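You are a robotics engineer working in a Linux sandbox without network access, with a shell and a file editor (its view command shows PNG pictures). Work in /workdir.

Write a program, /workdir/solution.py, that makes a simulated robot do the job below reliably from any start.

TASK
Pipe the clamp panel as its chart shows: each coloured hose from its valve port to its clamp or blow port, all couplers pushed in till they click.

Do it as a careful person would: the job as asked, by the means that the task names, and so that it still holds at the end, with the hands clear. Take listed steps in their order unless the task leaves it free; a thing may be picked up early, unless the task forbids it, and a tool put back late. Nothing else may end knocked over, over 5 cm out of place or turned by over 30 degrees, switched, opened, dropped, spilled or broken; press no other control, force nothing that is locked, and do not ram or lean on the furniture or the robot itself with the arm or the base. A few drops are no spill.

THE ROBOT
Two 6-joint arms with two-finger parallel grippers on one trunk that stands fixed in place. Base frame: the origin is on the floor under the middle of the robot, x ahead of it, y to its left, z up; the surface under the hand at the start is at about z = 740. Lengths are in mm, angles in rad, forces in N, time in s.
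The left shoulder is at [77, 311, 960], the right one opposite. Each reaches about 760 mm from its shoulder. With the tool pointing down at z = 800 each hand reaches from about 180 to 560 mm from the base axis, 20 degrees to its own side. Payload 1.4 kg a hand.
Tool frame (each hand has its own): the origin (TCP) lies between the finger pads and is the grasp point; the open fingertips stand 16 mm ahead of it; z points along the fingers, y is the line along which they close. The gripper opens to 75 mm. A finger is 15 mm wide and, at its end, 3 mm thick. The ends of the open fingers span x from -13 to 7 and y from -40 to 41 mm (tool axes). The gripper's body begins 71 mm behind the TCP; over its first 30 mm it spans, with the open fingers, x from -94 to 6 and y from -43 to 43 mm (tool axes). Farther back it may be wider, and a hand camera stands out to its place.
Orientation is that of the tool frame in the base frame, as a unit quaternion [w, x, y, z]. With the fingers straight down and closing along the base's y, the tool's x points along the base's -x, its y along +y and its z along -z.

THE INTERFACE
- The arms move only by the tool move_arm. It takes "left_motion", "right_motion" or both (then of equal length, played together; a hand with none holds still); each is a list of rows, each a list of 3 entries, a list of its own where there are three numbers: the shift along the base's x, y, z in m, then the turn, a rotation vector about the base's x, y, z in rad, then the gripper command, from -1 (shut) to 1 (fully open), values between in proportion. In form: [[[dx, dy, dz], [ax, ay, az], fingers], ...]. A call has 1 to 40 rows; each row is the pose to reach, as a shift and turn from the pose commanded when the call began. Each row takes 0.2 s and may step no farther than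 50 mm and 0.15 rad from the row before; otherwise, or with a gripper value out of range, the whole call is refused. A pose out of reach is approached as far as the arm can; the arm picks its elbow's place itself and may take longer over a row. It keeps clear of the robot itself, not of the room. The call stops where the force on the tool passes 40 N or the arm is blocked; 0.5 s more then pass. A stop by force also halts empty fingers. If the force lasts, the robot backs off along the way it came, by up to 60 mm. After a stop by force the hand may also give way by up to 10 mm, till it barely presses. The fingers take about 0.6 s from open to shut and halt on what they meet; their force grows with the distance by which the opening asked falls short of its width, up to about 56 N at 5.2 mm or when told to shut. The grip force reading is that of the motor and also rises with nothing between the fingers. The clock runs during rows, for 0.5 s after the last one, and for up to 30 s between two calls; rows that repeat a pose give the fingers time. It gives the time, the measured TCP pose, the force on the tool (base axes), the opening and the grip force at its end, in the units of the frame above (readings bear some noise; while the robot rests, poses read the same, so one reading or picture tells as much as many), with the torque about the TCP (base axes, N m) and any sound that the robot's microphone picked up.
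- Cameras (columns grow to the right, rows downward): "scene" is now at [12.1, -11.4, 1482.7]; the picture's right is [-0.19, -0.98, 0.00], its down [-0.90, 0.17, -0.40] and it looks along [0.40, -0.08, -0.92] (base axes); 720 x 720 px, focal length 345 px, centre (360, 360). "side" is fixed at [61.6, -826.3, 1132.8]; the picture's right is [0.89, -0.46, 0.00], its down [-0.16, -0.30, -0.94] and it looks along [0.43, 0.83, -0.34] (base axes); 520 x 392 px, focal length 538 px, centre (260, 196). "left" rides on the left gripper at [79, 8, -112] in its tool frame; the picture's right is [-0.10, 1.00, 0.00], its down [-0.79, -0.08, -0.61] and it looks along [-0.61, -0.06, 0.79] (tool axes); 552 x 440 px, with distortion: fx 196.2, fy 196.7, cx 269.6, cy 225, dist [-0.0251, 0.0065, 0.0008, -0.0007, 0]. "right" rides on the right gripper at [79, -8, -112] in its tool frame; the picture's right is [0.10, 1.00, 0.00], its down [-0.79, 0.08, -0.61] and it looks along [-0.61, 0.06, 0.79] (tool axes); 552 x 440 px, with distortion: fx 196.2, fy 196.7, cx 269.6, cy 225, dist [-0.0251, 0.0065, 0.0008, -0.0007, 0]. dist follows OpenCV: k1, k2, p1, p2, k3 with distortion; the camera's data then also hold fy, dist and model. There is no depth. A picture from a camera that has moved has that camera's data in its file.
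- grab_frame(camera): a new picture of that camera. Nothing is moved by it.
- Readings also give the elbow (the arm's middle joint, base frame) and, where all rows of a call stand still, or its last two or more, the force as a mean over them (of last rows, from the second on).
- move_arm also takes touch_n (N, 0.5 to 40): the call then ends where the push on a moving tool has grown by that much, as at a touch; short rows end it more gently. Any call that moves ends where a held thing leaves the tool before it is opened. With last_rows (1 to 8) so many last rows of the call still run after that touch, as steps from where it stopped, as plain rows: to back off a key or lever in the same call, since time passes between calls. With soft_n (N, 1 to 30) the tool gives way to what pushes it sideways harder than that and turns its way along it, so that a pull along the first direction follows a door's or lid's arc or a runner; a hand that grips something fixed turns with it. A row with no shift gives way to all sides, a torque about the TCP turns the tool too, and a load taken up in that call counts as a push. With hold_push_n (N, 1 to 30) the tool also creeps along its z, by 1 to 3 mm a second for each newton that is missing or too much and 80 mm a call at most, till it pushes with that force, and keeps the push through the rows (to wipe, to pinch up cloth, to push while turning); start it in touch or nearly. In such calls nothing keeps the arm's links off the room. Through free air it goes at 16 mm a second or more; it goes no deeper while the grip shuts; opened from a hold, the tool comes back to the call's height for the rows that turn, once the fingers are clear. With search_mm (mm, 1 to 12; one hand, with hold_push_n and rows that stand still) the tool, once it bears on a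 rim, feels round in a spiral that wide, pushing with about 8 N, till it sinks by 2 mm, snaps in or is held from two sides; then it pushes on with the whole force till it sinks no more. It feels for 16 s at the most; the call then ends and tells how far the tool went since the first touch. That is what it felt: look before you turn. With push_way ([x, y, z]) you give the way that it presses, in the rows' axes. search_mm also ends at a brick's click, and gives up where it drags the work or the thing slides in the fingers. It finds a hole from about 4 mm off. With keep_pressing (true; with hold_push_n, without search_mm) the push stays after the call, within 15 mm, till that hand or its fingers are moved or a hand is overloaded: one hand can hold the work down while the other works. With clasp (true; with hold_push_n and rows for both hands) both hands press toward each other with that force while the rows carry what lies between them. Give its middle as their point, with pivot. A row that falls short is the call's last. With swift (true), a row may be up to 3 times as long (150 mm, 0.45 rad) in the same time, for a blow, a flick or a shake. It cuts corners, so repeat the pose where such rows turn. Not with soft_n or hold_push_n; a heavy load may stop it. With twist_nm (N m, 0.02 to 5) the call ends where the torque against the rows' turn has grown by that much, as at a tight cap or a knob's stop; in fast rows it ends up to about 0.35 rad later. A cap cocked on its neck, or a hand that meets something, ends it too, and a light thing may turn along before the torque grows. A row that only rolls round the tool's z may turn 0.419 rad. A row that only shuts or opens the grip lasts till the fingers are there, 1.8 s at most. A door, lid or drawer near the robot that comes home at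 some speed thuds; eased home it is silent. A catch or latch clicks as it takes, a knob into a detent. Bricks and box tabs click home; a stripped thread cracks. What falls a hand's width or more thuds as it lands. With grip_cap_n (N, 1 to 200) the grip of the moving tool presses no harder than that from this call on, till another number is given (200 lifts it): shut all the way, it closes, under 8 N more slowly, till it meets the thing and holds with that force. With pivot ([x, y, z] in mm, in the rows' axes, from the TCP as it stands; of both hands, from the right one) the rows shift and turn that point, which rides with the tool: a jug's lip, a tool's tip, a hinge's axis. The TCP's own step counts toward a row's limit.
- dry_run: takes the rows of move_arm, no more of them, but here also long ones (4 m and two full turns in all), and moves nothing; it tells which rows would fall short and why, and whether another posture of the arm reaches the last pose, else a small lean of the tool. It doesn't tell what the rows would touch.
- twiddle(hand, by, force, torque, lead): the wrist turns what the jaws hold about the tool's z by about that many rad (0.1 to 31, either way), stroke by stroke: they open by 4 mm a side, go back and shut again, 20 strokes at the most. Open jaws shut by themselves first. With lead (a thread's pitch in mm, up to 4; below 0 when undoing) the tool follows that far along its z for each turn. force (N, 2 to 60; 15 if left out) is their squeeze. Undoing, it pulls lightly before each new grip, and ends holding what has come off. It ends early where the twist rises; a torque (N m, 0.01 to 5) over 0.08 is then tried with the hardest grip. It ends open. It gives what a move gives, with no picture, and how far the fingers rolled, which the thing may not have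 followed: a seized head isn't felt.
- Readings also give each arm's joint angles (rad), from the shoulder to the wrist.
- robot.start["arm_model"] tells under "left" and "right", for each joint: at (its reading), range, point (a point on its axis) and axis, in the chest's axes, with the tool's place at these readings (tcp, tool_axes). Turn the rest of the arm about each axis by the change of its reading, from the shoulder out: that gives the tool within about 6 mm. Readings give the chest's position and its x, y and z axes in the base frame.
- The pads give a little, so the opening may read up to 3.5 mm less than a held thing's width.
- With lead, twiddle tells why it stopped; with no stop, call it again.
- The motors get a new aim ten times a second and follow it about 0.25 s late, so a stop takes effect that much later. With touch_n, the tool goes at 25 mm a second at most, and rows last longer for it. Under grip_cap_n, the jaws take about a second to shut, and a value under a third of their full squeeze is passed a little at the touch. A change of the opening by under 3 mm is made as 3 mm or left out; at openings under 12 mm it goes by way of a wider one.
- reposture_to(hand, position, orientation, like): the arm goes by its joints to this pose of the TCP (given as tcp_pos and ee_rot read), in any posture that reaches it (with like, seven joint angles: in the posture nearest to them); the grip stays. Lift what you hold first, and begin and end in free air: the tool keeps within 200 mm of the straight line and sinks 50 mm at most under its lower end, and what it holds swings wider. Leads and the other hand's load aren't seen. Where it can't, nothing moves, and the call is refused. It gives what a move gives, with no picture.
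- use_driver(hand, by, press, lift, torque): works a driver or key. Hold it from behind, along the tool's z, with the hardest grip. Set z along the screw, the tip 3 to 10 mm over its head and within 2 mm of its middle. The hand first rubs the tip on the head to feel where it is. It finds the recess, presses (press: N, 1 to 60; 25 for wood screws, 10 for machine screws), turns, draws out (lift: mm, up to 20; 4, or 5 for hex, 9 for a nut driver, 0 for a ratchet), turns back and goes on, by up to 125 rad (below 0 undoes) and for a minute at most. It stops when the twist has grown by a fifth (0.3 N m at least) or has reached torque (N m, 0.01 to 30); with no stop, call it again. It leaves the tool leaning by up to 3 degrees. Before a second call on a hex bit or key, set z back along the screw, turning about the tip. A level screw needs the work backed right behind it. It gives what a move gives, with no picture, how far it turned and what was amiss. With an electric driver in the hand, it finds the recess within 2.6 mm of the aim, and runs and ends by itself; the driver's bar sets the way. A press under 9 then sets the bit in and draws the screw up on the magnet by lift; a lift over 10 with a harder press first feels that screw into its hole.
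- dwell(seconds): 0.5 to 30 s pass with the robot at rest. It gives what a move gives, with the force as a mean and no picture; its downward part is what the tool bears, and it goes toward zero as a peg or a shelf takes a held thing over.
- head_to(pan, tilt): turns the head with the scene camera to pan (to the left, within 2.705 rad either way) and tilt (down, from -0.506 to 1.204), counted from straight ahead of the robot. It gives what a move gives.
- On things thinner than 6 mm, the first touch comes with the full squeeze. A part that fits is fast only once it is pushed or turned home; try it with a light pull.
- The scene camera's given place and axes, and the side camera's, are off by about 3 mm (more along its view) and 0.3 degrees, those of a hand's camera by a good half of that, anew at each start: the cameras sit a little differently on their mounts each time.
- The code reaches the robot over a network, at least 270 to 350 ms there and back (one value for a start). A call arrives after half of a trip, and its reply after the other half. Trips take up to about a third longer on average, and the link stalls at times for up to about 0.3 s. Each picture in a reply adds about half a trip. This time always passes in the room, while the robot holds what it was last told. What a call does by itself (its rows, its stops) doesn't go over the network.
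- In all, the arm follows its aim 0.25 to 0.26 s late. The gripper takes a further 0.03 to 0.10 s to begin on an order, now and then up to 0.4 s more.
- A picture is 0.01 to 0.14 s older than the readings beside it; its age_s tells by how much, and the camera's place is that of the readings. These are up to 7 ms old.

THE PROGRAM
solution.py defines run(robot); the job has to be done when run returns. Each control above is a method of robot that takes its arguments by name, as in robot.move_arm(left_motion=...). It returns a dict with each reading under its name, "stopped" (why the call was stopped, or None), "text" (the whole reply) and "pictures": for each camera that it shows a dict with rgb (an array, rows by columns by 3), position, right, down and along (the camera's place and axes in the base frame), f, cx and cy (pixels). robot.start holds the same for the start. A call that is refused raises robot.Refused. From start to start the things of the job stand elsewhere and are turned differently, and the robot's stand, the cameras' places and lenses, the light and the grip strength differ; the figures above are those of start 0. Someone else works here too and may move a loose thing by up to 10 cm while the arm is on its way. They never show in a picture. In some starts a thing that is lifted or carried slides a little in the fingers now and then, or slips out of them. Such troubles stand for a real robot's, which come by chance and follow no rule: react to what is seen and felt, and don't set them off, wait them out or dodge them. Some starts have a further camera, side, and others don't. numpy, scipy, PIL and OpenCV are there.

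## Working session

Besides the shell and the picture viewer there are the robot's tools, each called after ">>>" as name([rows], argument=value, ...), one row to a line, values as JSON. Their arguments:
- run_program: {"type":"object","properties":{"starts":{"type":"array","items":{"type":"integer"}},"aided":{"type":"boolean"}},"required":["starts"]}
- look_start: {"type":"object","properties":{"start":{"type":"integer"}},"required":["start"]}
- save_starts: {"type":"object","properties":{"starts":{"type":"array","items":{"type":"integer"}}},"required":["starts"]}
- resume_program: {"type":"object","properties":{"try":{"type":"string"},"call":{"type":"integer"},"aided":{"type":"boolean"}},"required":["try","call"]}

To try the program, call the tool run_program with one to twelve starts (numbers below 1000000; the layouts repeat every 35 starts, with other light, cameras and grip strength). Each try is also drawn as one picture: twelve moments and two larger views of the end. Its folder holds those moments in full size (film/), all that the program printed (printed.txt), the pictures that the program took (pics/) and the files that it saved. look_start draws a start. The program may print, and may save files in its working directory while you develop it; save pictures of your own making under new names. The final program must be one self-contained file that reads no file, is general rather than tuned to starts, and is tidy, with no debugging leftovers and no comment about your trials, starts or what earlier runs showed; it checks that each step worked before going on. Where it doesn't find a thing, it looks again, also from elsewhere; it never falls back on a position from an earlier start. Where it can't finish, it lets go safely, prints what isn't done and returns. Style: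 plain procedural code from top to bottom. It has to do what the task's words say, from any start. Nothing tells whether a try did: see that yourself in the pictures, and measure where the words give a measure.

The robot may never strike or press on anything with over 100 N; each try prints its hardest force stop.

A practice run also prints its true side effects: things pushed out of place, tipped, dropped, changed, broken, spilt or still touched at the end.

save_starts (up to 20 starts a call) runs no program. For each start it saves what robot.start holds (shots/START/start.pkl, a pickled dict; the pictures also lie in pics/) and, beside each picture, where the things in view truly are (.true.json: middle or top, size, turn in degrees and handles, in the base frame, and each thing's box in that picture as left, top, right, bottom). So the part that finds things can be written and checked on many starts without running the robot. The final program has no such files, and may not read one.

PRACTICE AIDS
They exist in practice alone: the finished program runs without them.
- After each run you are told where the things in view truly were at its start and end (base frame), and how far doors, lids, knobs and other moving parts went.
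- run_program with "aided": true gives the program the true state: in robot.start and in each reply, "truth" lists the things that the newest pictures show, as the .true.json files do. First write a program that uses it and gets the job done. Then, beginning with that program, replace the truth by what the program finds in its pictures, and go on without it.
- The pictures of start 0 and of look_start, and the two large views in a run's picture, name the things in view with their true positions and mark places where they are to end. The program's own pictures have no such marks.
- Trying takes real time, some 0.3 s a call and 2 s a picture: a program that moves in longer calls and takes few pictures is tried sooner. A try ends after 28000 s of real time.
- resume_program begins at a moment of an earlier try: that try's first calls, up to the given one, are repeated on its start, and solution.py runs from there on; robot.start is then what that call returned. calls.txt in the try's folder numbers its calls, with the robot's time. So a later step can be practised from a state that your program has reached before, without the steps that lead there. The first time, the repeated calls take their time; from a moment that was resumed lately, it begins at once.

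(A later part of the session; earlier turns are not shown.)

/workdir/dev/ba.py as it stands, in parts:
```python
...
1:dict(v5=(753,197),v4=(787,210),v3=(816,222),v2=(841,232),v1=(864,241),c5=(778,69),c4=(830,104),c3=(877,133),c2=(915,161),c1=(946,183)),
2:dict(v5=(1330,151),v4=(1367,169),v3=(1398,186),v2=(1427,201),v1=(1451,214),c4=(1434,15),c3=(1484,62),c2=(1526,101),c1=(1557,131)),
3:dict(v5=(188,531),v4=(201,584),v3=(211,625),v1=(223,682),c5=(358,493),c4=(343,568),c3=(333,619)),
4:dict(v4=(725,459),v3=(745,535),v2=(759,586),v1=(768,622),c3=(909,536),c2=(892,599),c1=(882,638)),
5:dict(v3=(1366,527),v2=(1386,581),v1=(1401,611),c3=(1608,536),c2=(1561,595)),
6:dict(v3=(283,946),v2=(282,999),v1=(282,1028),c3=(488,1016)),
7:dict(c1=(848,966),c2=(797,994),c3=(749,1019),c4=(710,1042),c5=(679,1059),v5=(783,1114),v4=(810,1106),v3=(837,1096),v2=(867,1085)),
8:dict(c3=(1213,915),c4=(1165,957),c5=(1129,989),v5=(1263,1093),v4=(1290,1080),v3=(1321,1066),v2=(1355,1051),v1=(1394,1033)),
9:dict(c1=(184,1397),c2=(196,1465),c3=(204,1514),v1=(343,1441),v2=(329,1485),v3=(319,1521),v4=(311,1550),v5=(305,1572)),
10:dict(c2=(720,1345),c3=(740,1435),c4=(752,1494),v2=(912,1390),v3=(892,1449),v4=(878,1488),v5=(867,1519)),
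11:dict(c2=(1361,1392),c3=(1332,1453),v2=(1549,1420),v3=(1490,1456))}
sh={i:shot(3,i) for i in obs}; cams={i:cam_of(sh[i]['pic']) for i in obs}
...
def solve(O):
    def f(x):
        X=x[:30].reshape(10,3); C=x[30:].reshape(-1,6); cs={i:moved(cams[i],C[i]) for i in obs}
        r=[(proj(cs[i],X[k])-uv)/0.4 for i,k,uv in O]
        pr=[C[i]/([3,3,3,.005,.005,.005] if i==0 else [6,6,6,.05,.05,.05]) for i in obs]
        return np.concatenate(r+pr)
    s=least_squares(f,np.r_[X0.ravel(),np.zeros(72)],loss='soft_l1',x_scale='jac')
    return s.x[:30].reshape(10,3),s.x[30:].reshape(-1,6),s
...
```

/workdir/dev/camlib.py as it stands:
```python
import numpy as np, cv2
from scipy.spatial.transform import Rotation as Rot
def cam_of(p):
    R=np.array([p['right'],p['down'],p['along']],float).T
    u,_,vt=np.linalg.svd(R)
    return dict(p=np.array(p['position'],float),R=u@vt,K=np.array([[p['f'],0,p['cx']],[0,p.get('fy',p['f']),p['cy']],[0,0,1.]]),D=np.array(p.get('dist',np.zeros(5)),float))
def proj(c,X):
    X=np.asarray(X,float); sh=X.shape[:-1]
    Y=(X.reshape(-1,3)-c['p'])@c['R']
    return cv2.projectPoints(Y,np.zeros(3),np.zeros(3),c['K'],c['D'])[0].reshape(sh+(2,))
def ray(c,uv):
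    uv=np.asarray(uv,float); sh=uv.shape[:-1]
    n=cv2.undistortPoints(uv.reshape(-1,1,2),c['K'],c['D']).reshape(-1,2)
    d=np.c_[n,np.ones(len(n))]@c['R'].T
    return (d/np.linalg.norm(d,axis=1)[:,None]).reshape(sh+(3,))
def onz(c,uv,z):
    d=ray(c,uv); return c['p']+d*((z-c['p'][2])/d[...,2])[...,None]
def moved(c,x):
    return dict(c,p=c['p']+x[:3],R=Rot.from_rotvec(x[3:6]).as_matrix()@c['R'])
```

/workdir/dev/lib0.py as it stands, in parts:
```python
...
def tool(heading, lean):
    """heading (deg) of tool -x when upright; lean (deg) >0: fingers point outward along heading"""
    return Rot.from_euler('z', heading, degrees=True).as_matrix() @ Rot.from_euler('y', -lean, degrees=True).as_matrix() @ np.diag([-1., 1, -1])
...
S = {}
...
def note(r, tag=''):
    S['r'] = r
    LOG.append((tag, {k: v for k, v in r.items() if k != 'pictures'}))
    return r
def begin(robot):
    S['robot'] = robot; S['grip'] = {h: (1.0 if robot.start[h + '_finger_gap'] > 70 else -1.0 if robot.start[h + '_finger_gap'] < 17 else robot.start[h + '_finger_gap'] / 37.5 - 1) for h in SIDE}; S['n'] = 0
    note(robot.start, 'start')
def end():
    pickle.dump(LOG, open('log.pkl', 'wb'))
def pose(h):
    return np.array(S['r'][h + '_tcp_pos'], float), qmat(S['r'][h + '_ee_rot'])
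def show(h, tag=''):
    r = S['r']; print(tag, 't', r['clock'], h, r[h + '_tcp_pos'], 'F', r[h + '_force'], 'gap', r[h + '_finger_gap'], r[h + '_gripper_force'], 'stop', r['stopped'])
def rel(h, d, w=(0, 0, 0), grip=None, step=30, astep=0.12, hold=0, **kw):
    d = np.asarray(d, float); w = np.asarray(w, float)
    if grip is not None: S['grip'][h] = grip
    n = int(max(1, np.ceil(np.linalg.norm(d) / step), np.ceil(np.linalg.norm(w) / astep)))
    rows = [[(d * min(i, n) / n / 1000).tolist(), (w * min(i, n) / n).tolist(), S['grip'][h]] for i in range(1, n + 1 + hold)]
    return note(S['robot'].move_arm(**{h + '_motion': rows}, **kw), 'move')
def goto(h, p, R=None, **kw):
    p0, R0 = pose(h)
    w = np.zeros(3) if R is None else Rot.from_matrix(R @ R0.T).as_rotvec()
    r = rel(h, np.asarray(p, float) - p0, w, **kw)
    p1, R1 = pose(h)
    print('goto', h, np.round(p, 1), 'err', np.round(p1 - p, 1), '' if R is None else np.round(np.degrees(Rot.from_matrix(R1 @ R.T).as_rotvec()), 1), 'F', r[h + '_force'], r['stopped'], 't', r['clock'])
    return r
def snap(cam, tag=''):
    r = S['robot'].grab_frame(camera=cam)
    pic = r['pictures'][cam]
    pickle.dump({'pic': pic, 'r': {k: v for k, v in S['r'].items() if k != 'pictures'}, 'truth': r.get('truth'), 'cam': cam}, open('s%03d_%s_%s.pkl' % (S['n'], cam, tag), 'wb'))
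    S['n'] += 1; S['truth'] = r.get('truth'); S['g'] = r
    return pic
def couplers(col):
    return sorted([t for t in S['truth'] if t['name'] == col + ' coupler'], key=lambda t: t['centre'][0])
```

View /workdir/view/a.png

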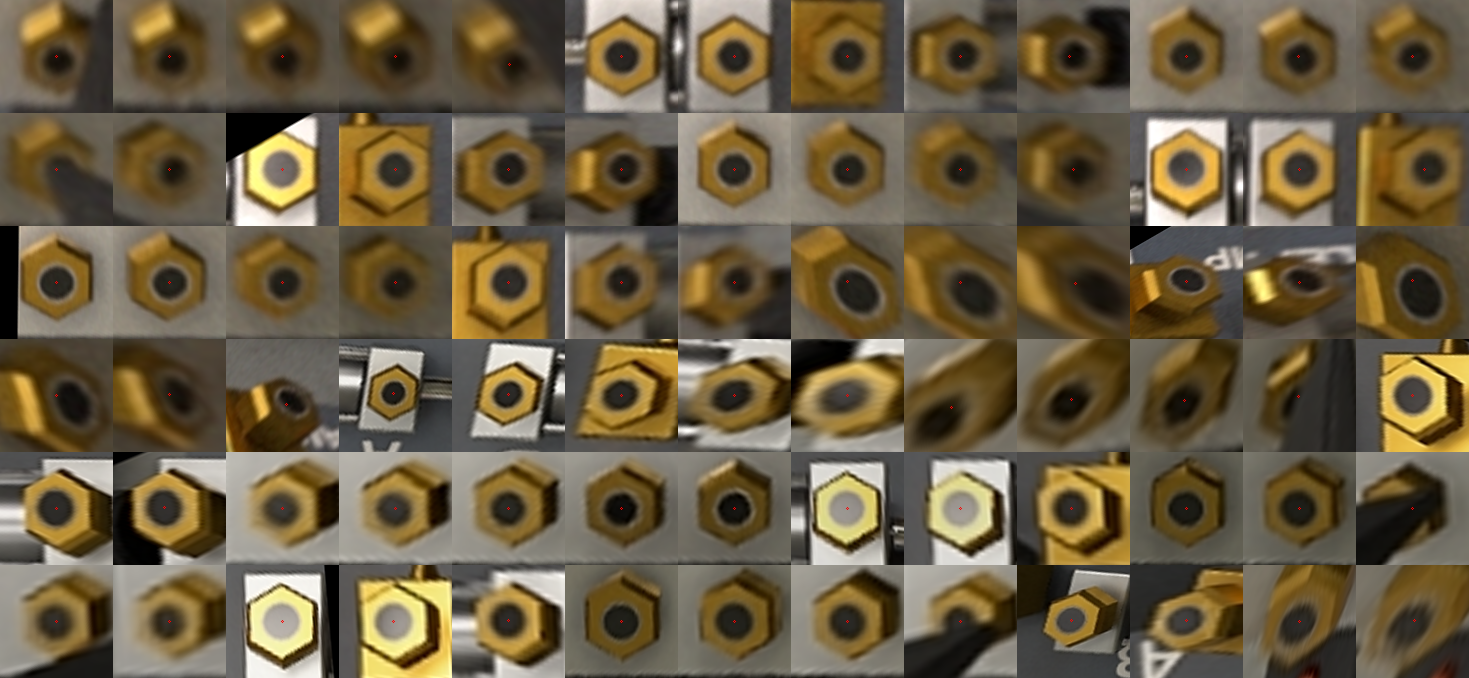

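```bash
cd /workdir/dev && sed -i "s/v5=(783,1114),v4=(810,1106),v3=(837,1096),v2=(867,1085)/v4=(783,1114),v3=(810,1106),v2=(837,1096)/; s/v3=(319,1521),//; s/,v5=(867,1519)//; s/v3=(211,625),//; s/v2=(1427,201),//" ba.py && sed -i "s/s=least_squares(f,np.r_\[X0.ravel(),np.zeros(72)\],loss='soft_l1',x_scale='jac')/s=least_squares(f,np.r_[X0.ravel(),np.zeros(72)],x_scale='jac'); s=least_squares(f,s.x,loss='soft_l1',x_scale='jac')/" ba.py && python3 ba.py
```

```text
[[ 419.93   83.38  790.15]
 [ 419.69   37.98  788.63]
 [ 420.26   -7.91  787.44]
 [ 419.45  -53.13  787.62]
 [ 419.07  -98.53  787.5 ]
 [ 278.4   106.34  792.37]
 [ 278.16   51.33  792.55]
 [ 278.08   -7.12  792.64]
 [ 277.94  -65.45  792.36]
 [ 277.59 -119.74  792.12]]
[[  0.59  -0.52   1.69  -0.02   0.03  -0.18]
 [  2.24  -1.13   0.98   2.27  -0.62   3.62]
 [  1.59  -3.34  -1.04   2.3   -1.06   3.27]
 [  6.46   4.71  -0.86   2.52   0.44   3.24]
 [  5.01   6.63   0.76   1.99  -0.7    3.42]
 [-47.01  11.34 -17.07   7.52 -19.77   1.53]
 [-45.27  36.96  53.49  -9.98 -21.73   2.14]
 [ -3.24  -3.06   1.94  -0.67  -1.29   0.32]
 [ -0.47  -1.59  -1.13  -0.44  -0.95   0.11]
 [ -0.79  -1.96  -0.12  -1.33  -0.44   0.11]
 [ -2.64  -1.82  -0.69  -1.45  -0.89   0.54]
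 [  5.96 -12.58 -51.15 -14.53 -10.98  -6.98]]
0.10984041611585837
[ 45.42  45.9   45.23  45.4  248.57  55.01  58.45  58.33  54.3 ] 142.2719915178738
0 in cam frame [-0.03  0.1   0.15]
1 in cam frame [-1.52  3.64 -1.76]
2 in cam frame [-1.96  3.28 -1.59]
3 in cam frame [-2.47  2.47 -2.19]
4 in cam frame [-2.1   2.13 -2.69]
5 in cam frame [-15.26  -4.89 -13.9 ]
6 in cam frame [  7.35  -0.33 -22.85]
7 in cam frame [-1.45  0.15 -0.27]
8 in cam frame [-1.05  0.07 -0.09]
9 in cam frame [-1.36  0.33  0.12]
10 in cam frame [-1.5   0.95  0.2 ]
11 in cam frame [-18.23  -5.03   4.77]
```

```bash
cd /workdir/dev && sed -i "s/5:dict(v3=(1366,527),v2=(1386,581),v1=(1401,611)/5:dict(v4=(1366,527),v3=(1386,581),v2=(1401,611)/; s/6:dict(v3=(283,946),v2=(282,999),v1=(282,1028)/6:dict(v4=(283,946),v3=(282,999),v2=(282,1028)/; s/v2=(1549,1420),v3=(1490,1456)/v1=(1549,1420),v2=(1490,1456)/" ba.py && python3 ba.py
```

```text
[[ 420.25   78.8   788.99]
 [ 419.37   33.43  789.39]
 [ 418.56  -11.78  789.35]
 [ 417.54  -57.08  790.01]
 [ 416.75 -102.29  790.52]
 [ 279.31  103.54  790.49]
 [ 278.38   48.8   791.72]
 [ 277.52   -9.66  792.5 ]
 [ 276.66  -67.51  793.47]
 [ 275.66 -121.69  793.93]]
[[  0.47  -0.75   0.84  -0.08   0.02  -0.62]
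 [ -0.8    0.97   1.65   1.24  -1.     2.92]
 [ -1.15  -1.64   0.22   1.17  -1.28   2.6 ]
 [  2.64   5.89   0.6    1.37  -0.04   2.58]
 [  2.9    6.56   1.16   1.09  -0.93   2.77]
 [  2.88   0.35   3.24   0.37  -2.29   2.45]
 [  9.77  11.97 -19.64   6.28  -0.     2.22]
 [ -4.12  -2.48  -0.18  -1.47  -1.72  -0.41]
 [ -1.86  -2.14  -2.97  -1.38  -1.47  -0.62]
 [ -1.6   -2.32  -2.27  -2.29  -0.91  -0.65]
 [ -2.51  -3.25  -1.57  -2.08  -0.99  -0.32]
 [ -4.6   -1.53   2.85  -2.46  -1.43  -0.63]]
0.07523416235446234
[ 45.38  45.22  45.31  45.22 247.5   54.76  58.48  57.86  54.2 ] 141.09472542352697
0 in cam frame [-0.02  0.35  0.51]
1 in cam frame [-1.42  2.35 -1.88]
2 in cam frame [-1.67  1.98 -1.74]
3 in cam frame [-1.37  1.62 -2.01]
4 in cam frame [-1.21  1.46 -2.48]
5 in cam frame [-1.42  1.47 -2.69]
6 in cam frame [-6.37  1.87  0.45]
7 in cam frame [-2.18 -0.72 -0.02]
8 in cam frame [-1.92 -0.87  0.11]
9 in cam frame [-2.36  0.19  0.96]
10 in cam frame [-2.15  0.36  0.81]
11 in cam frame [-2.87 -0.4   0.31]
```

```bash
cd /workdir/dev && cat > e2.py <<'E'
def run(robot):
    begin(robot)
    goto('left',[300,120,900],tool(-80,20))
    R=tool(-14,-35)
    c=np.array([244,-197,747.5])+np.array([0.97,-0.24,0])*9
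    p=c-R@np.array([-3,0,10])
    goto('right',p+[0,0,120],R,grip=0.0); snap('right')
    goto('right',p+[0,0,50],R); snap('right')
    goto('right',p+[0,0,20],R); snap('right'); snap('side'); snap('left')
    for i in range(6):
        r=rel('right',[0,0,-5],hold=2); show('right')
    print(r['text'])
    snap('right'); snap('side')
    end()
E
cat lib0.py e2.py > ../solution.py
```

```text
(no output)
```

>>> run_program(starts=[12], aided=true)

```text
start 12: the program ran to its end; ended at 21 s after 17 calls; force stops 0; side effects: none; picture: runs/004_start12/film.png
truly, at the start (base frame, mm): red air hose middle [371.0, -314.0, 745.0]; red coupler middle [505.0, -354.0, 748.0], turned -108.0 degrees; red coupler middle [239.0, -267.0, 748.0], turned -108.0 degrees; blue air hose middle [387.0, 180.0, 745.0]; blue coupler middle [527.0, 166.0, 748.0], turned -94.0 degrees; blue coupler middle [247.0, 186.0, 748.0], turned -94.0 degrees; yellow air hose middle [378.0, -236.0, 745.0]; yellow coupler middle [515.0, -267.0, 748.0], turned -104.0 degrees; yellow coupler middle [244.0, -197.0, 748.0], turned -104.0 degrees; green air hose middle [459.0, 300.0, 745.0]; green coupler middle [598.0, 285.0, 748.0], turned -95.0 degrees; green coupler middle [319.0, 307.0, 748.0], turned -95.0 degrees; black air hose middle [453.0, 245.0, 745.0]; black coupler middle [593.0, 228.0, 748.0], turned -95.0 degrees; black coupler middle [314.0, 252.0, 748.0], turned -95.0 degrees; black knurled nut middle [290.0, -455.0, 748.0], turned -90.0 degrees
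truly, at the end (base frame, mm): red air hose middle [371.0, -314.0, 745.0]; red coupler middle [505.0, -354.0, 748.0], turned -108.0 degrees; red coupler middle [239.0, -267.0, 748.0], turned -108.0 degrees; blue air hose middle [387.0, 180.0, 745.0]; blue coupler middle [527.0, 166.0, 748.0], turned -94.0 degrees; blue coupler middle [247.0, 186.0, 748.0], turned -94.0 degrees; yellow air hose middle [378.0, -236.0, 745.0]; yellow coupler middle [515.0, -267.0, 748.0], turned -104.0 degrees; yellow coupler middle [244.0, -197.0, 748.0], turned -104.0 degrees; green air hose middle [459.0, 300.0, 745.0]; green coupler middle [319.0, 307.0, 748.0], turned -95.0 degrees; black air hose middle [453.0, 245.0, 745.0]; black coupler middle [314.0, 252.0, 748.0], turned -95.0 degrees; geared spindle middle [252.0, -535.0, 780.0], turned -90.0 degrees; geared spindle middle [306.0, -535.0, 780.0], turned -90.0 degrees; geared spindle middle [360.0, -535.0, 780.0], turned -90.0 degrees
goto left [300 120 900] err [-0.1  0.9 -0.1] [ 0.1 -0.1  0.2] F [5.4, -3.3, 1.2] None t 3.1
goto right [ 255.9 -200.   877.4] err [-1.2 -1.1  0.5] [-0.1 -0.1 -0.3] F [-3.1, -0.2, 0.9] None t 5.2
goto right [ 255.9 -200.   807.4] err [ 0.9  1.8 -0.8] [-0.2  0.1  0.2] F [-2.8, -0.8, 1.9] None t 7.4
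goto right [ 255.9 -200.   777.4] err [-0.1 -1.   0.2] [0.1 0.  0.2] F [-1.0, 0.9, 2.8] None t 9.0
 t 12.2 right [256.0, -201.1, 772.4] F [-1.8, 0.0, 0.8] gap 38.0 0.1 stop None
 t 13.7 right [255.7, -200.7, 768.3] F [0.3, 0.2, -0.1] gap 38.0 0.0 stop None
 t 15.2 right [255.3, -201.0, 763.8] F [-1.1, -1.1, 2.9] gap 38.0 0.1 stop None
 t 16.7 right [255.0, -200.6, 763.4] F [3.2, 1.0, 8.6] gap 38.0 0.1 stop None
 t 18.2 right [252.7, -201.1, 763.2] F [6.1, -0.2, 14.7] gap 38.0 0.1 stop None
 t 19.7 right [253.0, -200.9, 762.5] F [12.1, -1.2, 21.7] gap 37.8 0.1 stop None
clock: 19.7
left_tcp_pos: [299.5, 120.7, 899.6]
left_ee_rot: [0.133, 0.632, 0.756, -0.111]
left_force: [2.7, -1.5, 0.4]
left_mean force: [2.01, -1.1, 0.32]
left_wrist_torque: [0.04, 0.02, -0.01]
left_finger_gap: 75.0
left_gripper_force: 0.1
left_joint angles: [0.606, 0.042, 0.0, 2.096, 0.752, 1.326, -0.756]
left_elbow: [86.1, 281.9, 1224.0]
right_tcp_pos: [253.0, -200.9, 762.5]
right_ee_rot: [-0.317, 0.119, 0.94, 0.036]
right_force: [12.1, -1.2, 21.7]
right_mean force: [12.42, -0.96, 21.41]
right_wrist_torque: [-0.43, -0.25, 0.37]
right_finger_gap: 37.8
right_gripper_force: 0.1
right_joint angles: [0.202, 0.869, 0.0, 1.868, 1.007, 1.309, 0.372]
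right_elbow: [277.1, -255.9, 1131.0]
right joints allow a turn about the tool's z of: [1.745, -2.443]
chest position: [0.0, 0.3, 959.9]
chest axes: [[1.0, 0.0, -0.0001], [0.0, 1.0, -0.0001], [0.0001, 0.0001, 1.0]]
head pan, tilt: [-0.012, 1.094]
```

```bash
cd /workdir/dev && python3 mv.py 4 0,2-6 3 1
```

```text
(no output)
```

View /workdir/view/a.png

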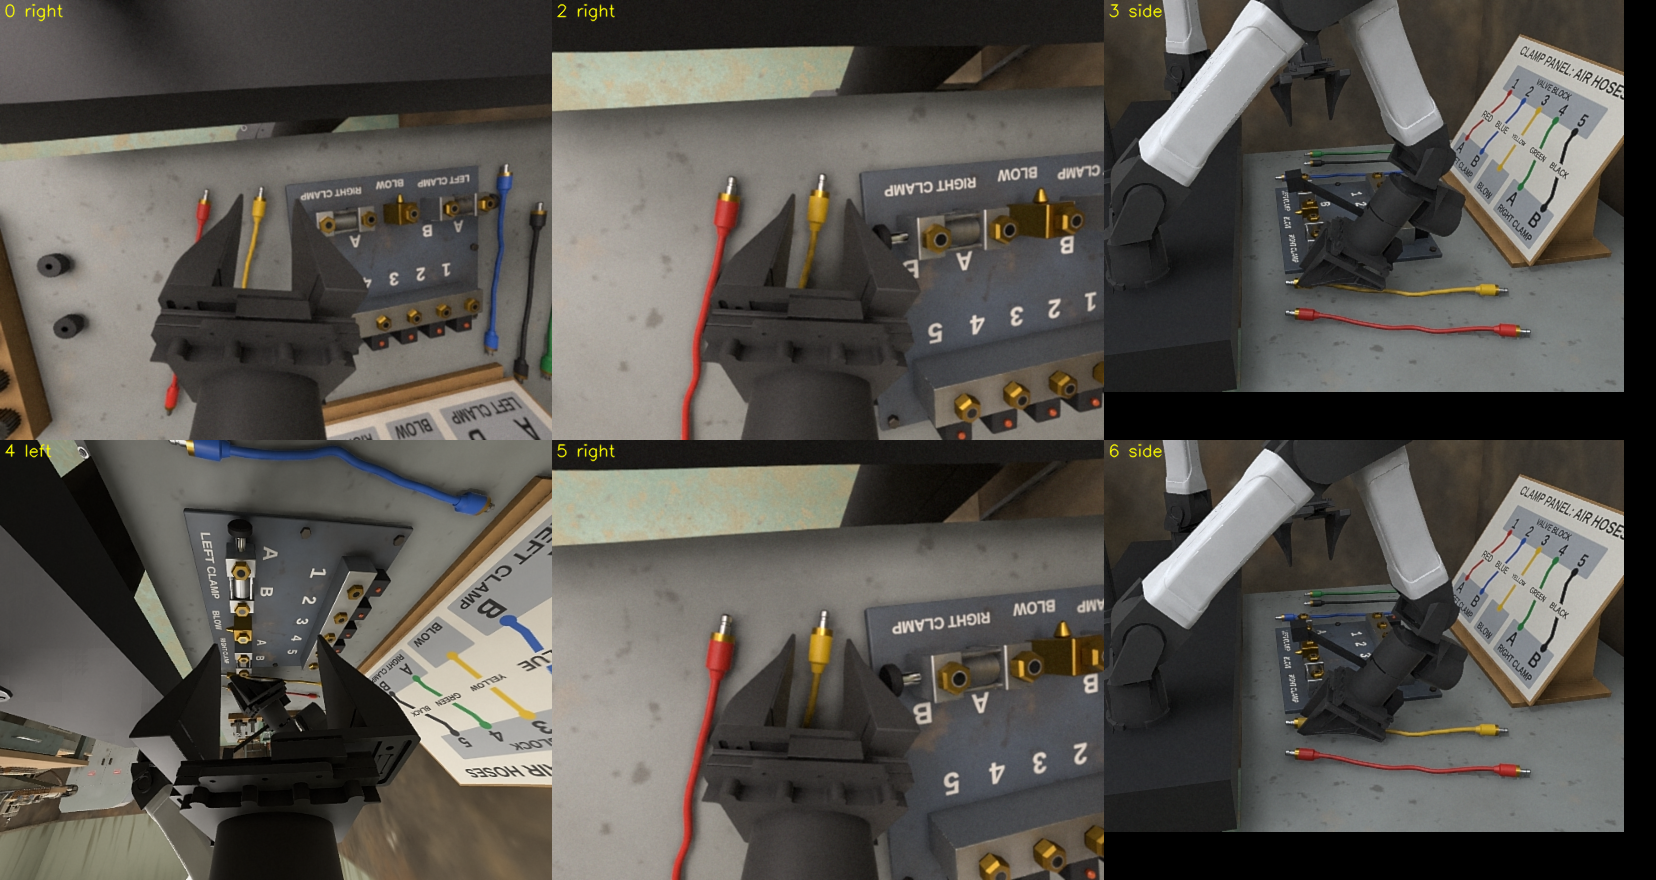

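```bash
cd /workdir/dev && cat ../runs/004*/calls.txt | tr '\n' ';' && cat > e3.py <<'E'
def tr(col='yellow'):
    print('   truth',[(t['centre'],t['yaw'],t['tilt']) for t in couplers(col)])
def run(robot):
    begin(robot)
    r=rel('right',[0,0,0],grip=-1,hold=3); show('right'); snap('right'); tr()
    rel('right',[0,0,60]); show('right'); snap('side'); tr()
    rel('right',[0,0,100]); show('right'); snap('side'); tr()
    goto('right',[330,-200,950],tool(0,0)); snap('side'); tr()
    goto('right',[380,-200,950],tool(0,55)); snap('side'); tr(); snap('right'); tr()
    goto('right',[380,-200,830],tool(0,55)); snap('side'); tr(); snap('left'); snap('scene'); tr()
    end()
E
cat lib0.py e3.py > ../solution.py
```

```text
1 3.1 s move_arm;2 5.2 s move_arm;3 5.7 s grab_frame;4 7.4 s move_arm;5 7.8 s grab_frame;6 9.0 s move_arm;7 9.4 s grab_frame;8 10.0 s grab_frame;9 10.5 s grab_frame;10 12.2 s move_arm;11 13.7 s move_arm;12 15.2 s move_arm;13 16.7 s move_arm;14 18.2 s move_arm;15 19.7 s move_arm;16 20.1 s grab_frame;17 20.7 s grab_frame;
```

>>> resume_program(try="004_start12", call=12, aided=true)

```text
start 12: the program ran to its end; ended at 32 s after 15 calls; force stops 0; side effects: air hose yellow b is still touched; picture: runs/005_start12/film.png
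truly, at the start (base frame, mm): red air hose middle [371.0, -314.0, 745.0]; red coupler middle [505.0, -354.0, 748.0], turned -108.0 degrees; red coupler middle [239.0, -267.0, 748.0], turned -108.0 degrees; blue air hose middle [387.0, 180.0, 745.0]; blue coupler middle [527.0, 166.0, 748.0], turned -94.0 degrees; blue coupler middle [247.0, 186.0, 748.0], turned -94.0 degrees; yellow air hose middle [378.0, -236.0, 745.0]; yellow coupler middle [515.0, -267.0, 748.0], turned -104.0 degrees; yellow coupler middle [244.0, -197.0, 748.0], turned -104.0 degrees; green air hose middle [459.0, 300.0, 745.0]; green coupler middle [598.0, 285.0, 748.0], turned -95.0 degrees; green coupler middle [319.0, 307.0, 748.0], turned -95.0 degrees; black air hose middle [453.0, 245.0, 745.0]; black coupler middle [593.0, 228.0, 748.0], turned -95.0 degrees; black coupler middle [314.0, 252.0, 748.0], turned -95.0 degrees; black knurled nut middle [290.0, -455.0, 748.0], turned -90.0 degrees
truly, at the end (base frame, mm): red air hose middle [371.0, -314.0, 745.0]; red coupler middle [505.0, -354.0, 748.0], turned -108.0 degrees; red coupler middle [239.0, -267.0, 748.0], turned -108.0 degrees; blue air hose middle [387.0, 180.0, 745.0]; blue coupler middle [527.0, 166.0, 748.0], turned -94.0 degrees; blue coupler middle [247.0, 186.0, 748.0], turned -94.0 degrees; yellow air hose middle [468.0, -197.0, 851.0]; yellow coupler middle [558.0, -192.0, 758.0], turned -87.0 degrees; yellow coupler middle [388.0, -198.0, 826.0], turned -90.0 degrees; green air hose middle [459.0, 300.0, 745.0]; green coupler middle [598.0, 285.0, 748.0], turned -95.0 degrees; green coupler middle [319.0, 307.0, 748.0], turned -95.0 degrees; black air hose middle [453.0, 245.0, 745.0]; black coupler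 middle [593.0, 228.0, 748.0], turned -95.0 degrees; black coupler middle [314.0, 252.0, 748.0], turned -95.0 degrees; black knurled nut middle [370.0, -455.0, 748.0], turned -90.0 degrees
 t 17.1 right [255.0, -201.3, 763.7] F [-0.5, -0.2, 1.7] gap 14.7 60.8 stop None
   truth [([244.0, -197.0, 748.0], -100.0, 90), ([515.0, -267.0, 748.0], -106.0, 90)]
 t 19.0 right [256.6, -200.8, 822.2] F [3.8, 0.9, -3.8] gap 14.6 59.8 stop None
   truth [([245.0, -197.0, 806.0], -101.0, 90), ([510.0, -264.0, 749.0], -107.0, 77)]
 t 21.2 right [256.7, -201.2, 921.0] F [0.3, 0.8, -1.9] gap 14.6 59.6 stop None
   truth [([245.0, -197.0, 905.0], -101.0, 90), ([465.0, -246.0, 756.0], -104.0, 43)]
goto right [ 330 -200  950] err [-0.3  0.8  1.7] [ 0.2  0.2 -0.1] F [5.0, 1.2, 0.7] None t 23.9
   truth [([326.0, -197.0, 936.0], -88.0, 56), ([467.0, -210.0, 770.0], -95.0, 8)]
goto right [ 380 -200  950] err [-2.4 -0.4 -1.9] [-0.1  0.5  0.2] F [1.4, -0.2, 0.1] None t 27.2
   truth [([385.0, -199.0, 943.0], -90.0, 3), ([525.0, -198.0, 847.0], -89.0, 15)]
   truth [([385.0, -199.0, 943.0], -90.0, 3), ([523.0, -197.0, 844.0], -89.0, 15)]
goto right [ 380 -200  830] err [0.8 0.8 0.8] [-0.1 -0.   0.2] F [-0.5, -0.2, 3.0] None t 30.1
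   truth [([388.0, -198.0, 826.0], -90.0, 3), ([558.0, -192.0, 758.0], -87.0, 29)]
   truth [([388.0, -198.0, 826.0], -90.0, 3), ([558.0, -192.0, 758.0], -87.0, 29)]
```

```bash
cd /workdir/dev && python3 mv.py 5 0-8 3 1
```

```text
(no output)
```

View /workdir/view/a.png

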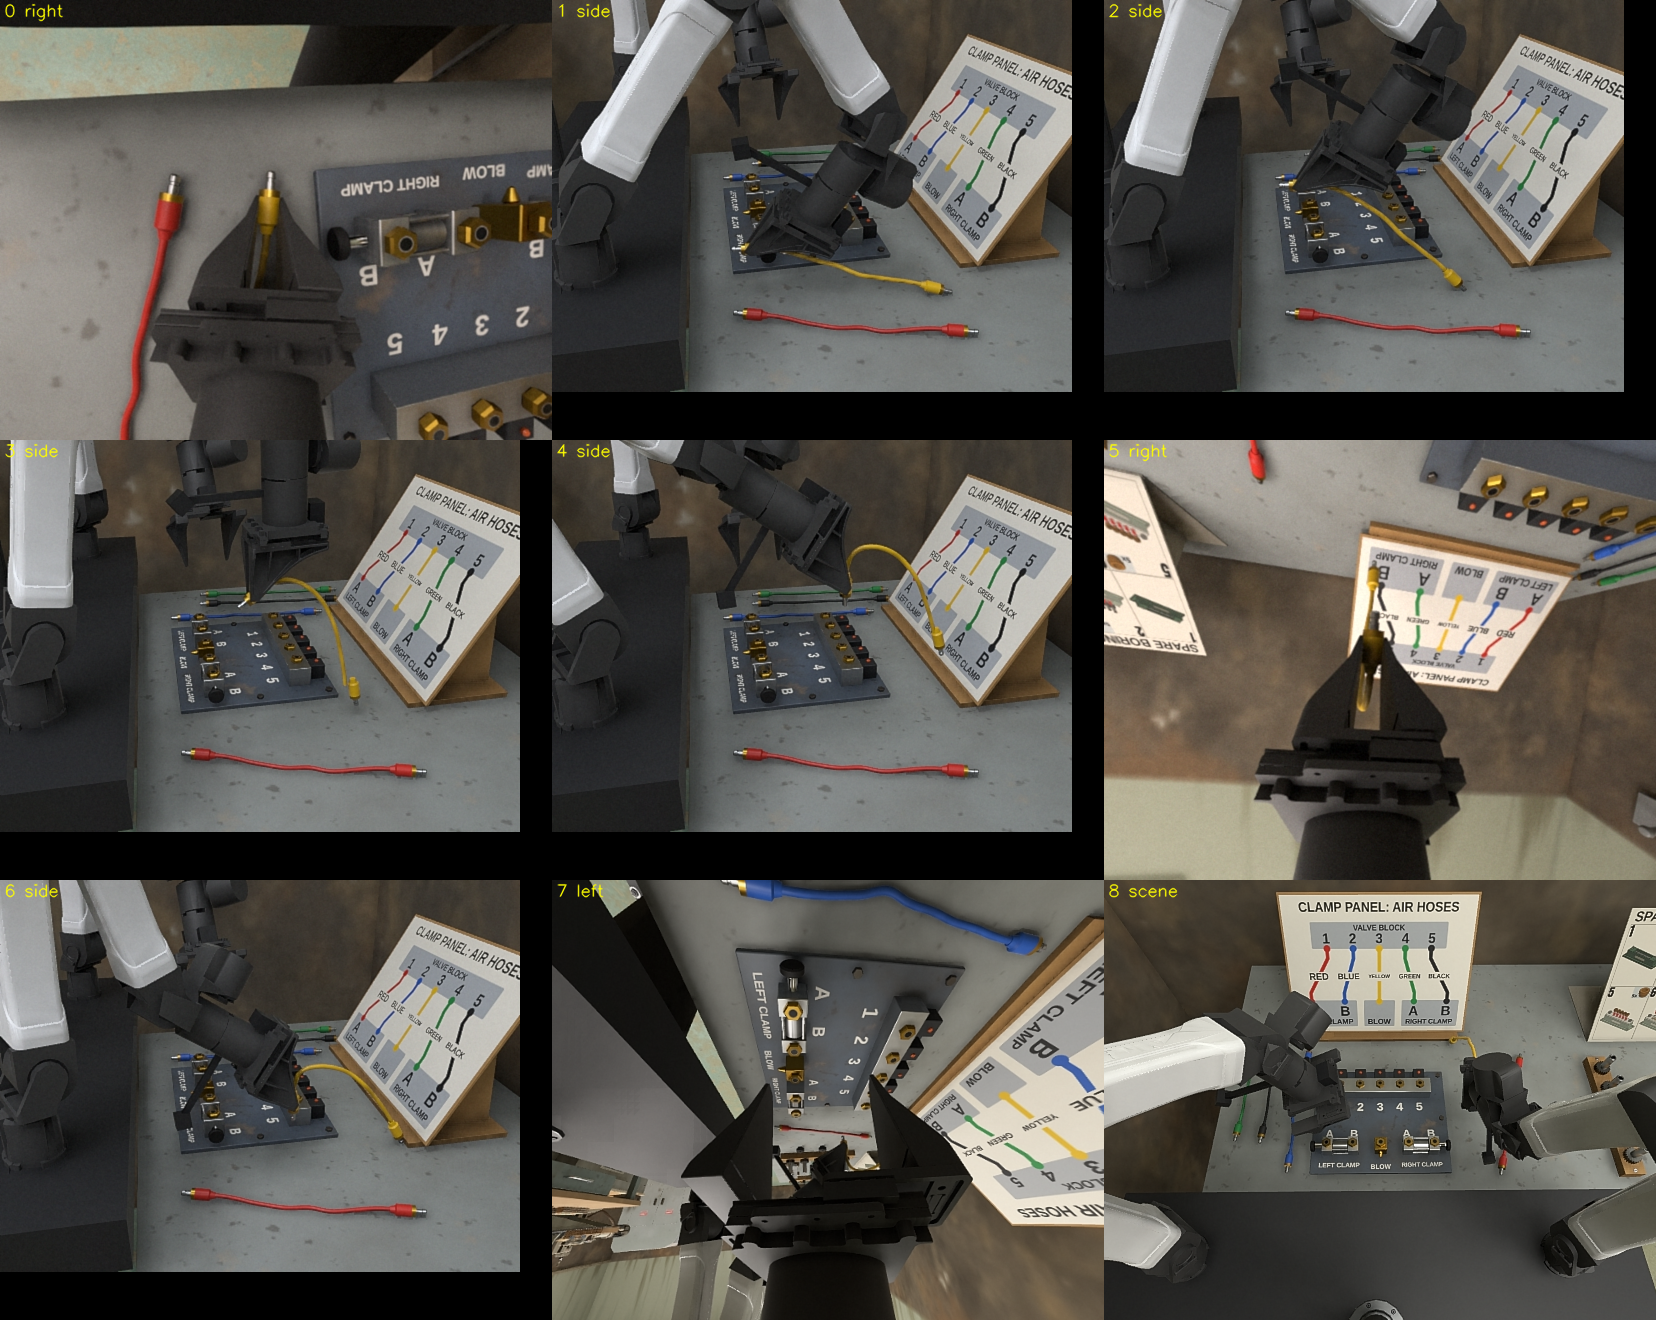

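```bash
cd /workdir/dev && cat ../runs/005*/calls.txt | tr '\n' ';' && cat >> lib0.py <<'E'
def tr(col='yellow'):
    print('   truth',[(t['centre'],t['yaw'],t['tilt']) for t in couplers(col)])
def held(h,col='yellow'):
    return min(couplers(col),key=lambda t:np.linalg.norm(np.array(t['centre'])-pose(h)[0]))
def extra():
    print('   ',[l for l in S['r']['text'].split('\n') if not l.startswith(('left','right','chest','head','clock'))])
E
cat > e4.py <<'E'
def run(robot):
    begin(robot)
    goto('left',[470,0,960],tool(-20,0))
    goto('left',[400,200,960],tool(-20,0))
    goto('right',[380,-150,950],tool(70,57))
    goto('right',[415,-62,900],tool(70,57))
    goto('right',[415,-62,835],tool(70,57)); snap('right'); tr()
    for i in range(2):
        rel('right',np.array([419,-54,816])-held('right')['centre']); show('right'); S['truth']=S['r']['truth']; tr(); snap('right'); tr()
    snap('side'); snap('scene')
    for i in range(10):
        rel('right',[0,0,-4],hold=2); show('right'); extra(); snap('right'); tr()
    snap('side')
    end()
E
cat lib0.py e4.py > ../solution.py
```

```text
1 3.1 s move_arm;2 5.2 s move_arm;3 5.7 s grab_frame;4 7.4 s move_arm;5 7.8 s grab_frame;6 9.0 s move_arm;7 9.4 s grab_frame;8 10.0 s grab_frame;9 10.5 s grab_frame;10 12.2 s move_arm;11 13.7 s move_arm;12 15.2 s move_arm;13 17.1 s move_arm;14 17.5 s grab_frame;15 19.0 s move_arm;16 19.3 s grab_frame;17 21.2 s move_arm;18 21.6 s grab_frame;19 23.9 s move_arm;20 24.4 s grab_frame;21 27.2 s move_arm;22 27.6 s grab_frame;23 28.2 s grab_frame;24 30.1 s move_arm;25 30.5 s grab_frame;26 31.1 s grab_frame;27 31.6 s grab_frame;
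```

>>> resume_program(try="005_start12", call=21, aided=true)

```text
start 12: the program ran to its end; ended at 65 s after 33 calls; force stops 0; side effects: air hose yellow b is still touched; picture: runs/006_start12/film.png
truly, at the start (base frame, mm): red air hose middle [371.0, -314.0, 745.0]; red coupler middle [505.0, -354.0, 748.0], turned -108.0 degrees; red coupler middle [239.0, -267.0, 748.0], turned -108.0 degrees; blue air hose middle [387.0, 180.0, 745.0]; blue coupler middle [527.0, 166.0, 748.0], turned -94.0 degrees; blue coupler middle [247.0, 186.0, 748.0], turned -94.0 degrees; yellow air hose middle [378.0, -236.0, 745.0]; yellow coupler middle [515.0, -267.0, 748.0], turned -104.0 degrees; yellow coupler middle [244.0, -197.0, 748.0], turned -104.0 degrees; green air hose middle [459.0, 300.0, 745.0]; green coupler middle [598.0, 285.0, 748.0], turned -95.0 degrees; green coupler middle [319.0, 307.0, 748.0], turned -95.0 degrees; black air hose middle [453.0, 245.0, 745.0]; black coupler middle [593.0, 228.0, 748.0], turned -95.0 degrees; black coupler middle [314.0, 252.0, 748.0], turned -95.0 degrees; black knurled nut middle [290.0, -455.0, 748.0], turned -90.0 degrees
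truly, at the end (base frame, mm): red air hose middle [371.0, -314.0, 745.0]; red coupler middle [505.0, -354.0, 748.0], turned -108.0 degrees; red coupler middle [239.0, -267.0, 748.0], turned -108.0 degrees; blue air hose middle [387.0, 181.0, 745.0]; blue coupler middle [527.0, 167.0, 748.0], turned -95.0 degrees; blue coupler middle [247.0, 186.0, 748.0], turned -94.0 degrees; yellow air hose middle [450.0, 50.0, 832.0]; yellow coupler middle [468.0, 157.0, 756.0], turned -9.0 degrees; yellow coupler middle [422.0, -47.0, 805.0], turned -20.0 degrees; green air hose middle [459.0, 300.0, 745.0]; green coupler middle [598.0, 285.0, 748.0], turned -95.0 degrees; green coupler middle [319.0, 307.0, 748.0], turned -95.0 degrees; black air hose middle [453.0, 245.0, 745.0]; black coupler middle [593.0, 228.0, 748.0], turned -95.0 degrees; black coupler middle [314.0, 252.0, 748.0], turned -95.0 degrees; black knurled nut middle [370.0, -455.0, 748.0], turned -90.0 degrees
 [ 0.6  0.  -0.3] F [-4.3, 1.6, -2.7] None t 35.0
goto right [415 -62 900] err [-1.3 -0.5  0.8] [-0.2  0.2  0.3] F [-4.5, -2.3, 0.5] None t 36.6
goto right [415 -62 835] err [1.4 1.  0.6] [ 0.1 -0.1 -0.2] F [0.1, -0.6, 2.8] None t 38.2
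   truth [([420.0, -49.0, 830.0], -21.0, 5), ([461.0, 122.0, 765.0], -10.0, 33)]
 t 39.9 right [415.6, -66.7, 820.7] F [-1.1, -0.7, 2.8] gap 14.6 59.5 stop None
   truth [([419.0, -55.0, 816.0], -21.0, 5), ([462.0, 126.0, 764.0], -10.0, 39)]
   truth [([419.0, -55.0, 816.0], -21.0, 5), ([462.0, 126.0, 764.0], -10.0, 38)]
 t 41.6 right [415.0, -65.8, 819.9] F [-2.2, -0.4, 0.9] gap 14.6 60.5 stop None
   truth [([419.0, -55.0, 815.0], -21.0, 5), ([462.0, 126.0, 764.0], -10.0, 38)]
   truth [([419.0, -55.0, 815.0], -21.0, 5), ([462.0, 126.0, 764.0], -10.0, 38)]
 t 44.8 right [414.7, -65.6, 817.1] F [-2.1, -0.5, 1.0] gap 14.6 59.4 stop None
    []
   truth [([419.0, -55.0, 812.0], -21.0, 5), ([462.0, 126.0, 765.0], -10.0, 38)]
 t 47.0 right [415.0, -65.4, 813.1] F [0.5, -0.5, 1.6] gap 14.6 60.0 stop None
    []
   truth [([419.0, -54.0, 808.0], -21.0, 5), ([462.0, 135.0, 759.0], -10.0, 45)]
 t 49.1 right [414.8, -64.9, 810.2] F [-3.2, -3.3, 6.0] gap 14.6 60.3 stop None
    []
   truth [([420.0, -54.0, 806.0], -21.0, 5), ([462.0, 135.0, 759.0], -10.0, 45)]
 t 51.1 right [414.8, -64.8, 809.4] F [-5.8, -8.4, 13.8] gap 14.6 59.7 stop None
    []
   truth [([420.0, -55.0, 806.0], -21.0, 5), ([462.0, 135.0, 759.0], -10.0, 46)]
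 t 53.2 right [414.9, -64.9, 808.5] F [-10.0, -16.0, 20.9] gap 14.6 59.8 stop None
    []
   truth [([420.0, -55.0, 806.0], -21.0, 4), ([462.0, 135.0, 759.0], -11.0, 46)]
 t 55.3 right [415.4, -63.1, 807.6] F [-12.9, -19.2, 25.9] gap 14.6 60.3 stop None
    []
   truth [([420.0, -54.0, 806.0], -20.0, 4), ([462.0, 136.0, 758.0], -10.0, 44)]
 t 57.4 right [416.4, -60.6, 806.8] F [-13.1, -20.2, 26.4] gap 14.6 60.0 stop None
    []
   truth [([420.0, -52.0, 806.0], -19.0, 7), ([463.0, 137.0, 758.0], -10.0, 39)]
 t 59.5 right [417.6, -57.8, 805.8] F [-11.3, -17.9, 25.5] gap 14.6 60.0 stop None
    []
   truth [([421.0, -50.0, 806.0], -19.0, 13), ([466.0, 150.0, 755.0], -10.0, 46)]
 t 61.6 right [418.5, -54.5, 804.6] F [-11.0, -14.6, 24.7] gap 14.7 60.0 stop None
    []
   truth [([421.0, -48.0, 805.0], -20.0, 20), ([468.0, 157.0, 756.0], -9.0, 43)]
 t 63.7 right [419.1, -52.9, 803.4] F [-13.8, -16.0, 25.8] gap 14.7 60.0 stop None
    []
   truth [([422.0, -47.0, 805.0], -20.0, 23), ([468.0, 157.0, 756.0], -9.0, 43)]
```

```bash
cd /workdir/dev && python3 mv.py 6 2-4,8,14,15 3 1
```

```text
(no output)
```

View /workdir/view/a.png

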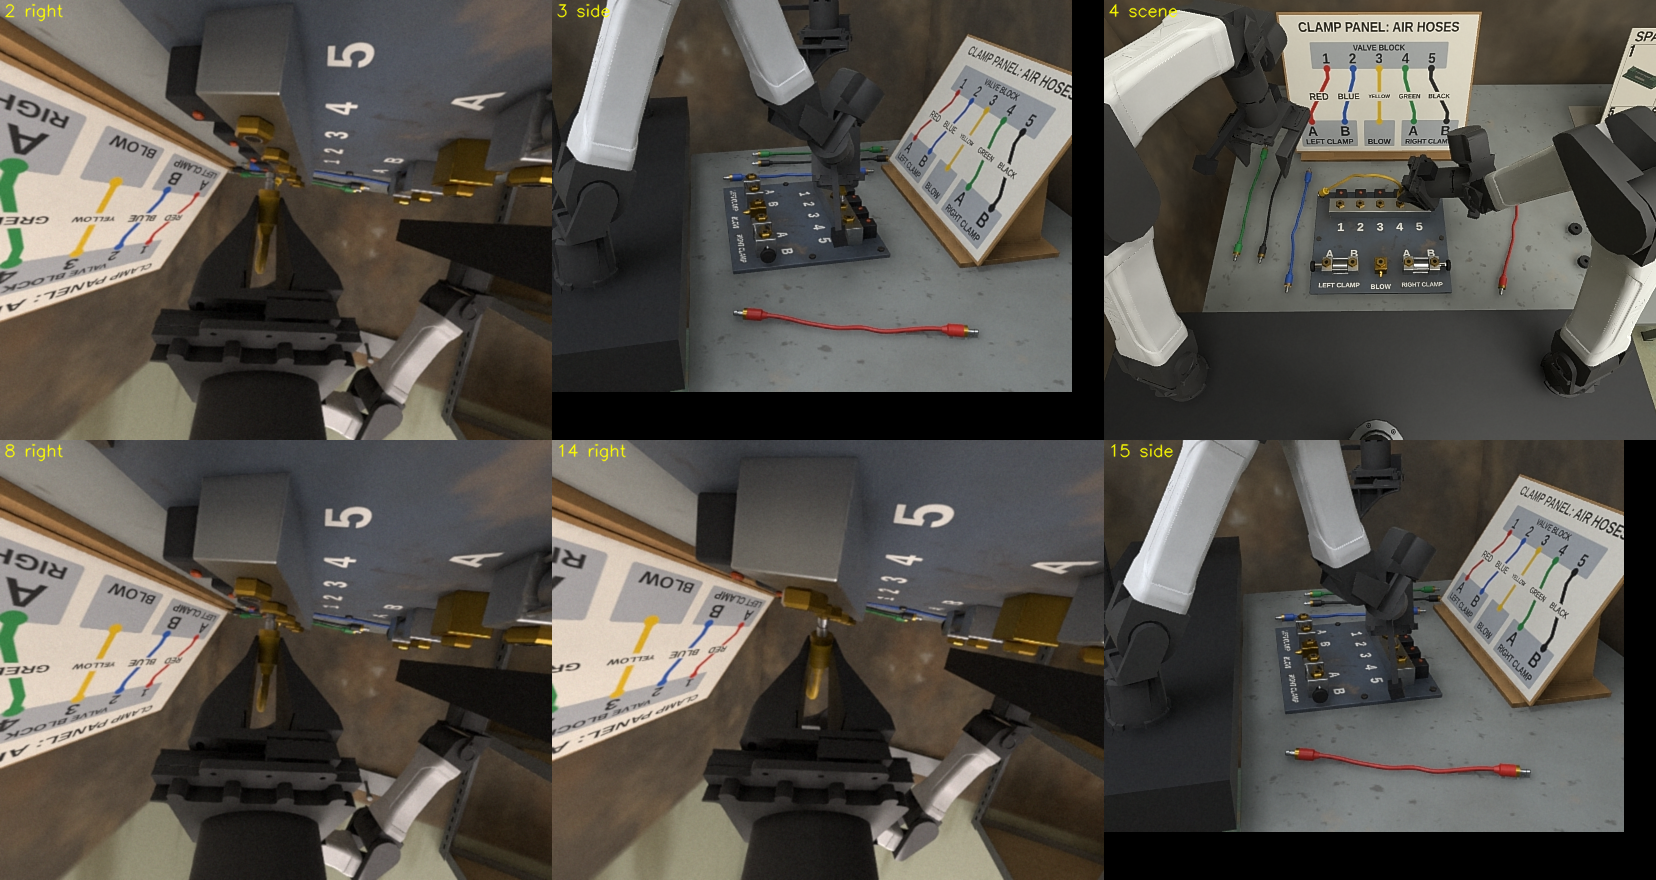

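```bash
cd /workdir/dev && cat ../runs/006*/calls.txt | tail -n +22 | tr '\n' ';' ; sed -i "s/    S\['r'\] = r$/    S['r'] = r; S['truth'] = r.get('truth')/" lib0.py; cat > e5.py <<'E'
def run(robot):
    begin(robot)
    snap('side'); tr()
    rel('right',[0,0,0],hold=3,hold_push_n=20,search_mm=6,push_way=[0,0,-1]); show('right'); extra(); tr()
    snap('right'); snap('side')
    rel('right',[0,0,0],hold=3); show('right'); extra(); tr()
    for i in range(3):
        rel('right',[0,0,4],hold=2); show('right'); extra(); tr()
    end()
E
cat lib0.py e5.py > ../solution.py
```

```text
22 29.8 s move_arm;23 31.9 s move_arm;24 35.0 s move_arm;25 36.6 s move_arm;26 38.2 s move_arm;27 38.6 s grab_frame;28 39.9 s move_arm;29 40.3 s grab_frame;30 41.6 s move_arm;31 42.0 s grab_frame;32 42.6 s grab_frame;33 43.1 s grab_frame;34 44.8 s move_arm;35 45.3 s grab_frame;36 47.0 s move_arm;37 47.4 s grab_frame;38 49.1 s move_arm;39 49.5 s grab_frame;40 51.1 s move_arm;41 51.5 s grab_frame;42 53.2 s move_arm;43 53.7 s grab_frame;44 55.3 s move_arm;45 55.8 s grab_frame;46 57.4 s move_arm;47 57.8 s grab_frame;48 59.5 s move_arm;49 59.9 s grab_frame;50 61.6 s move_arm;51 62.0 s grab_frame;52 63.7 s move_arm;53 64.0 s grab_frame;54 64.6 s grab_frame;
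```

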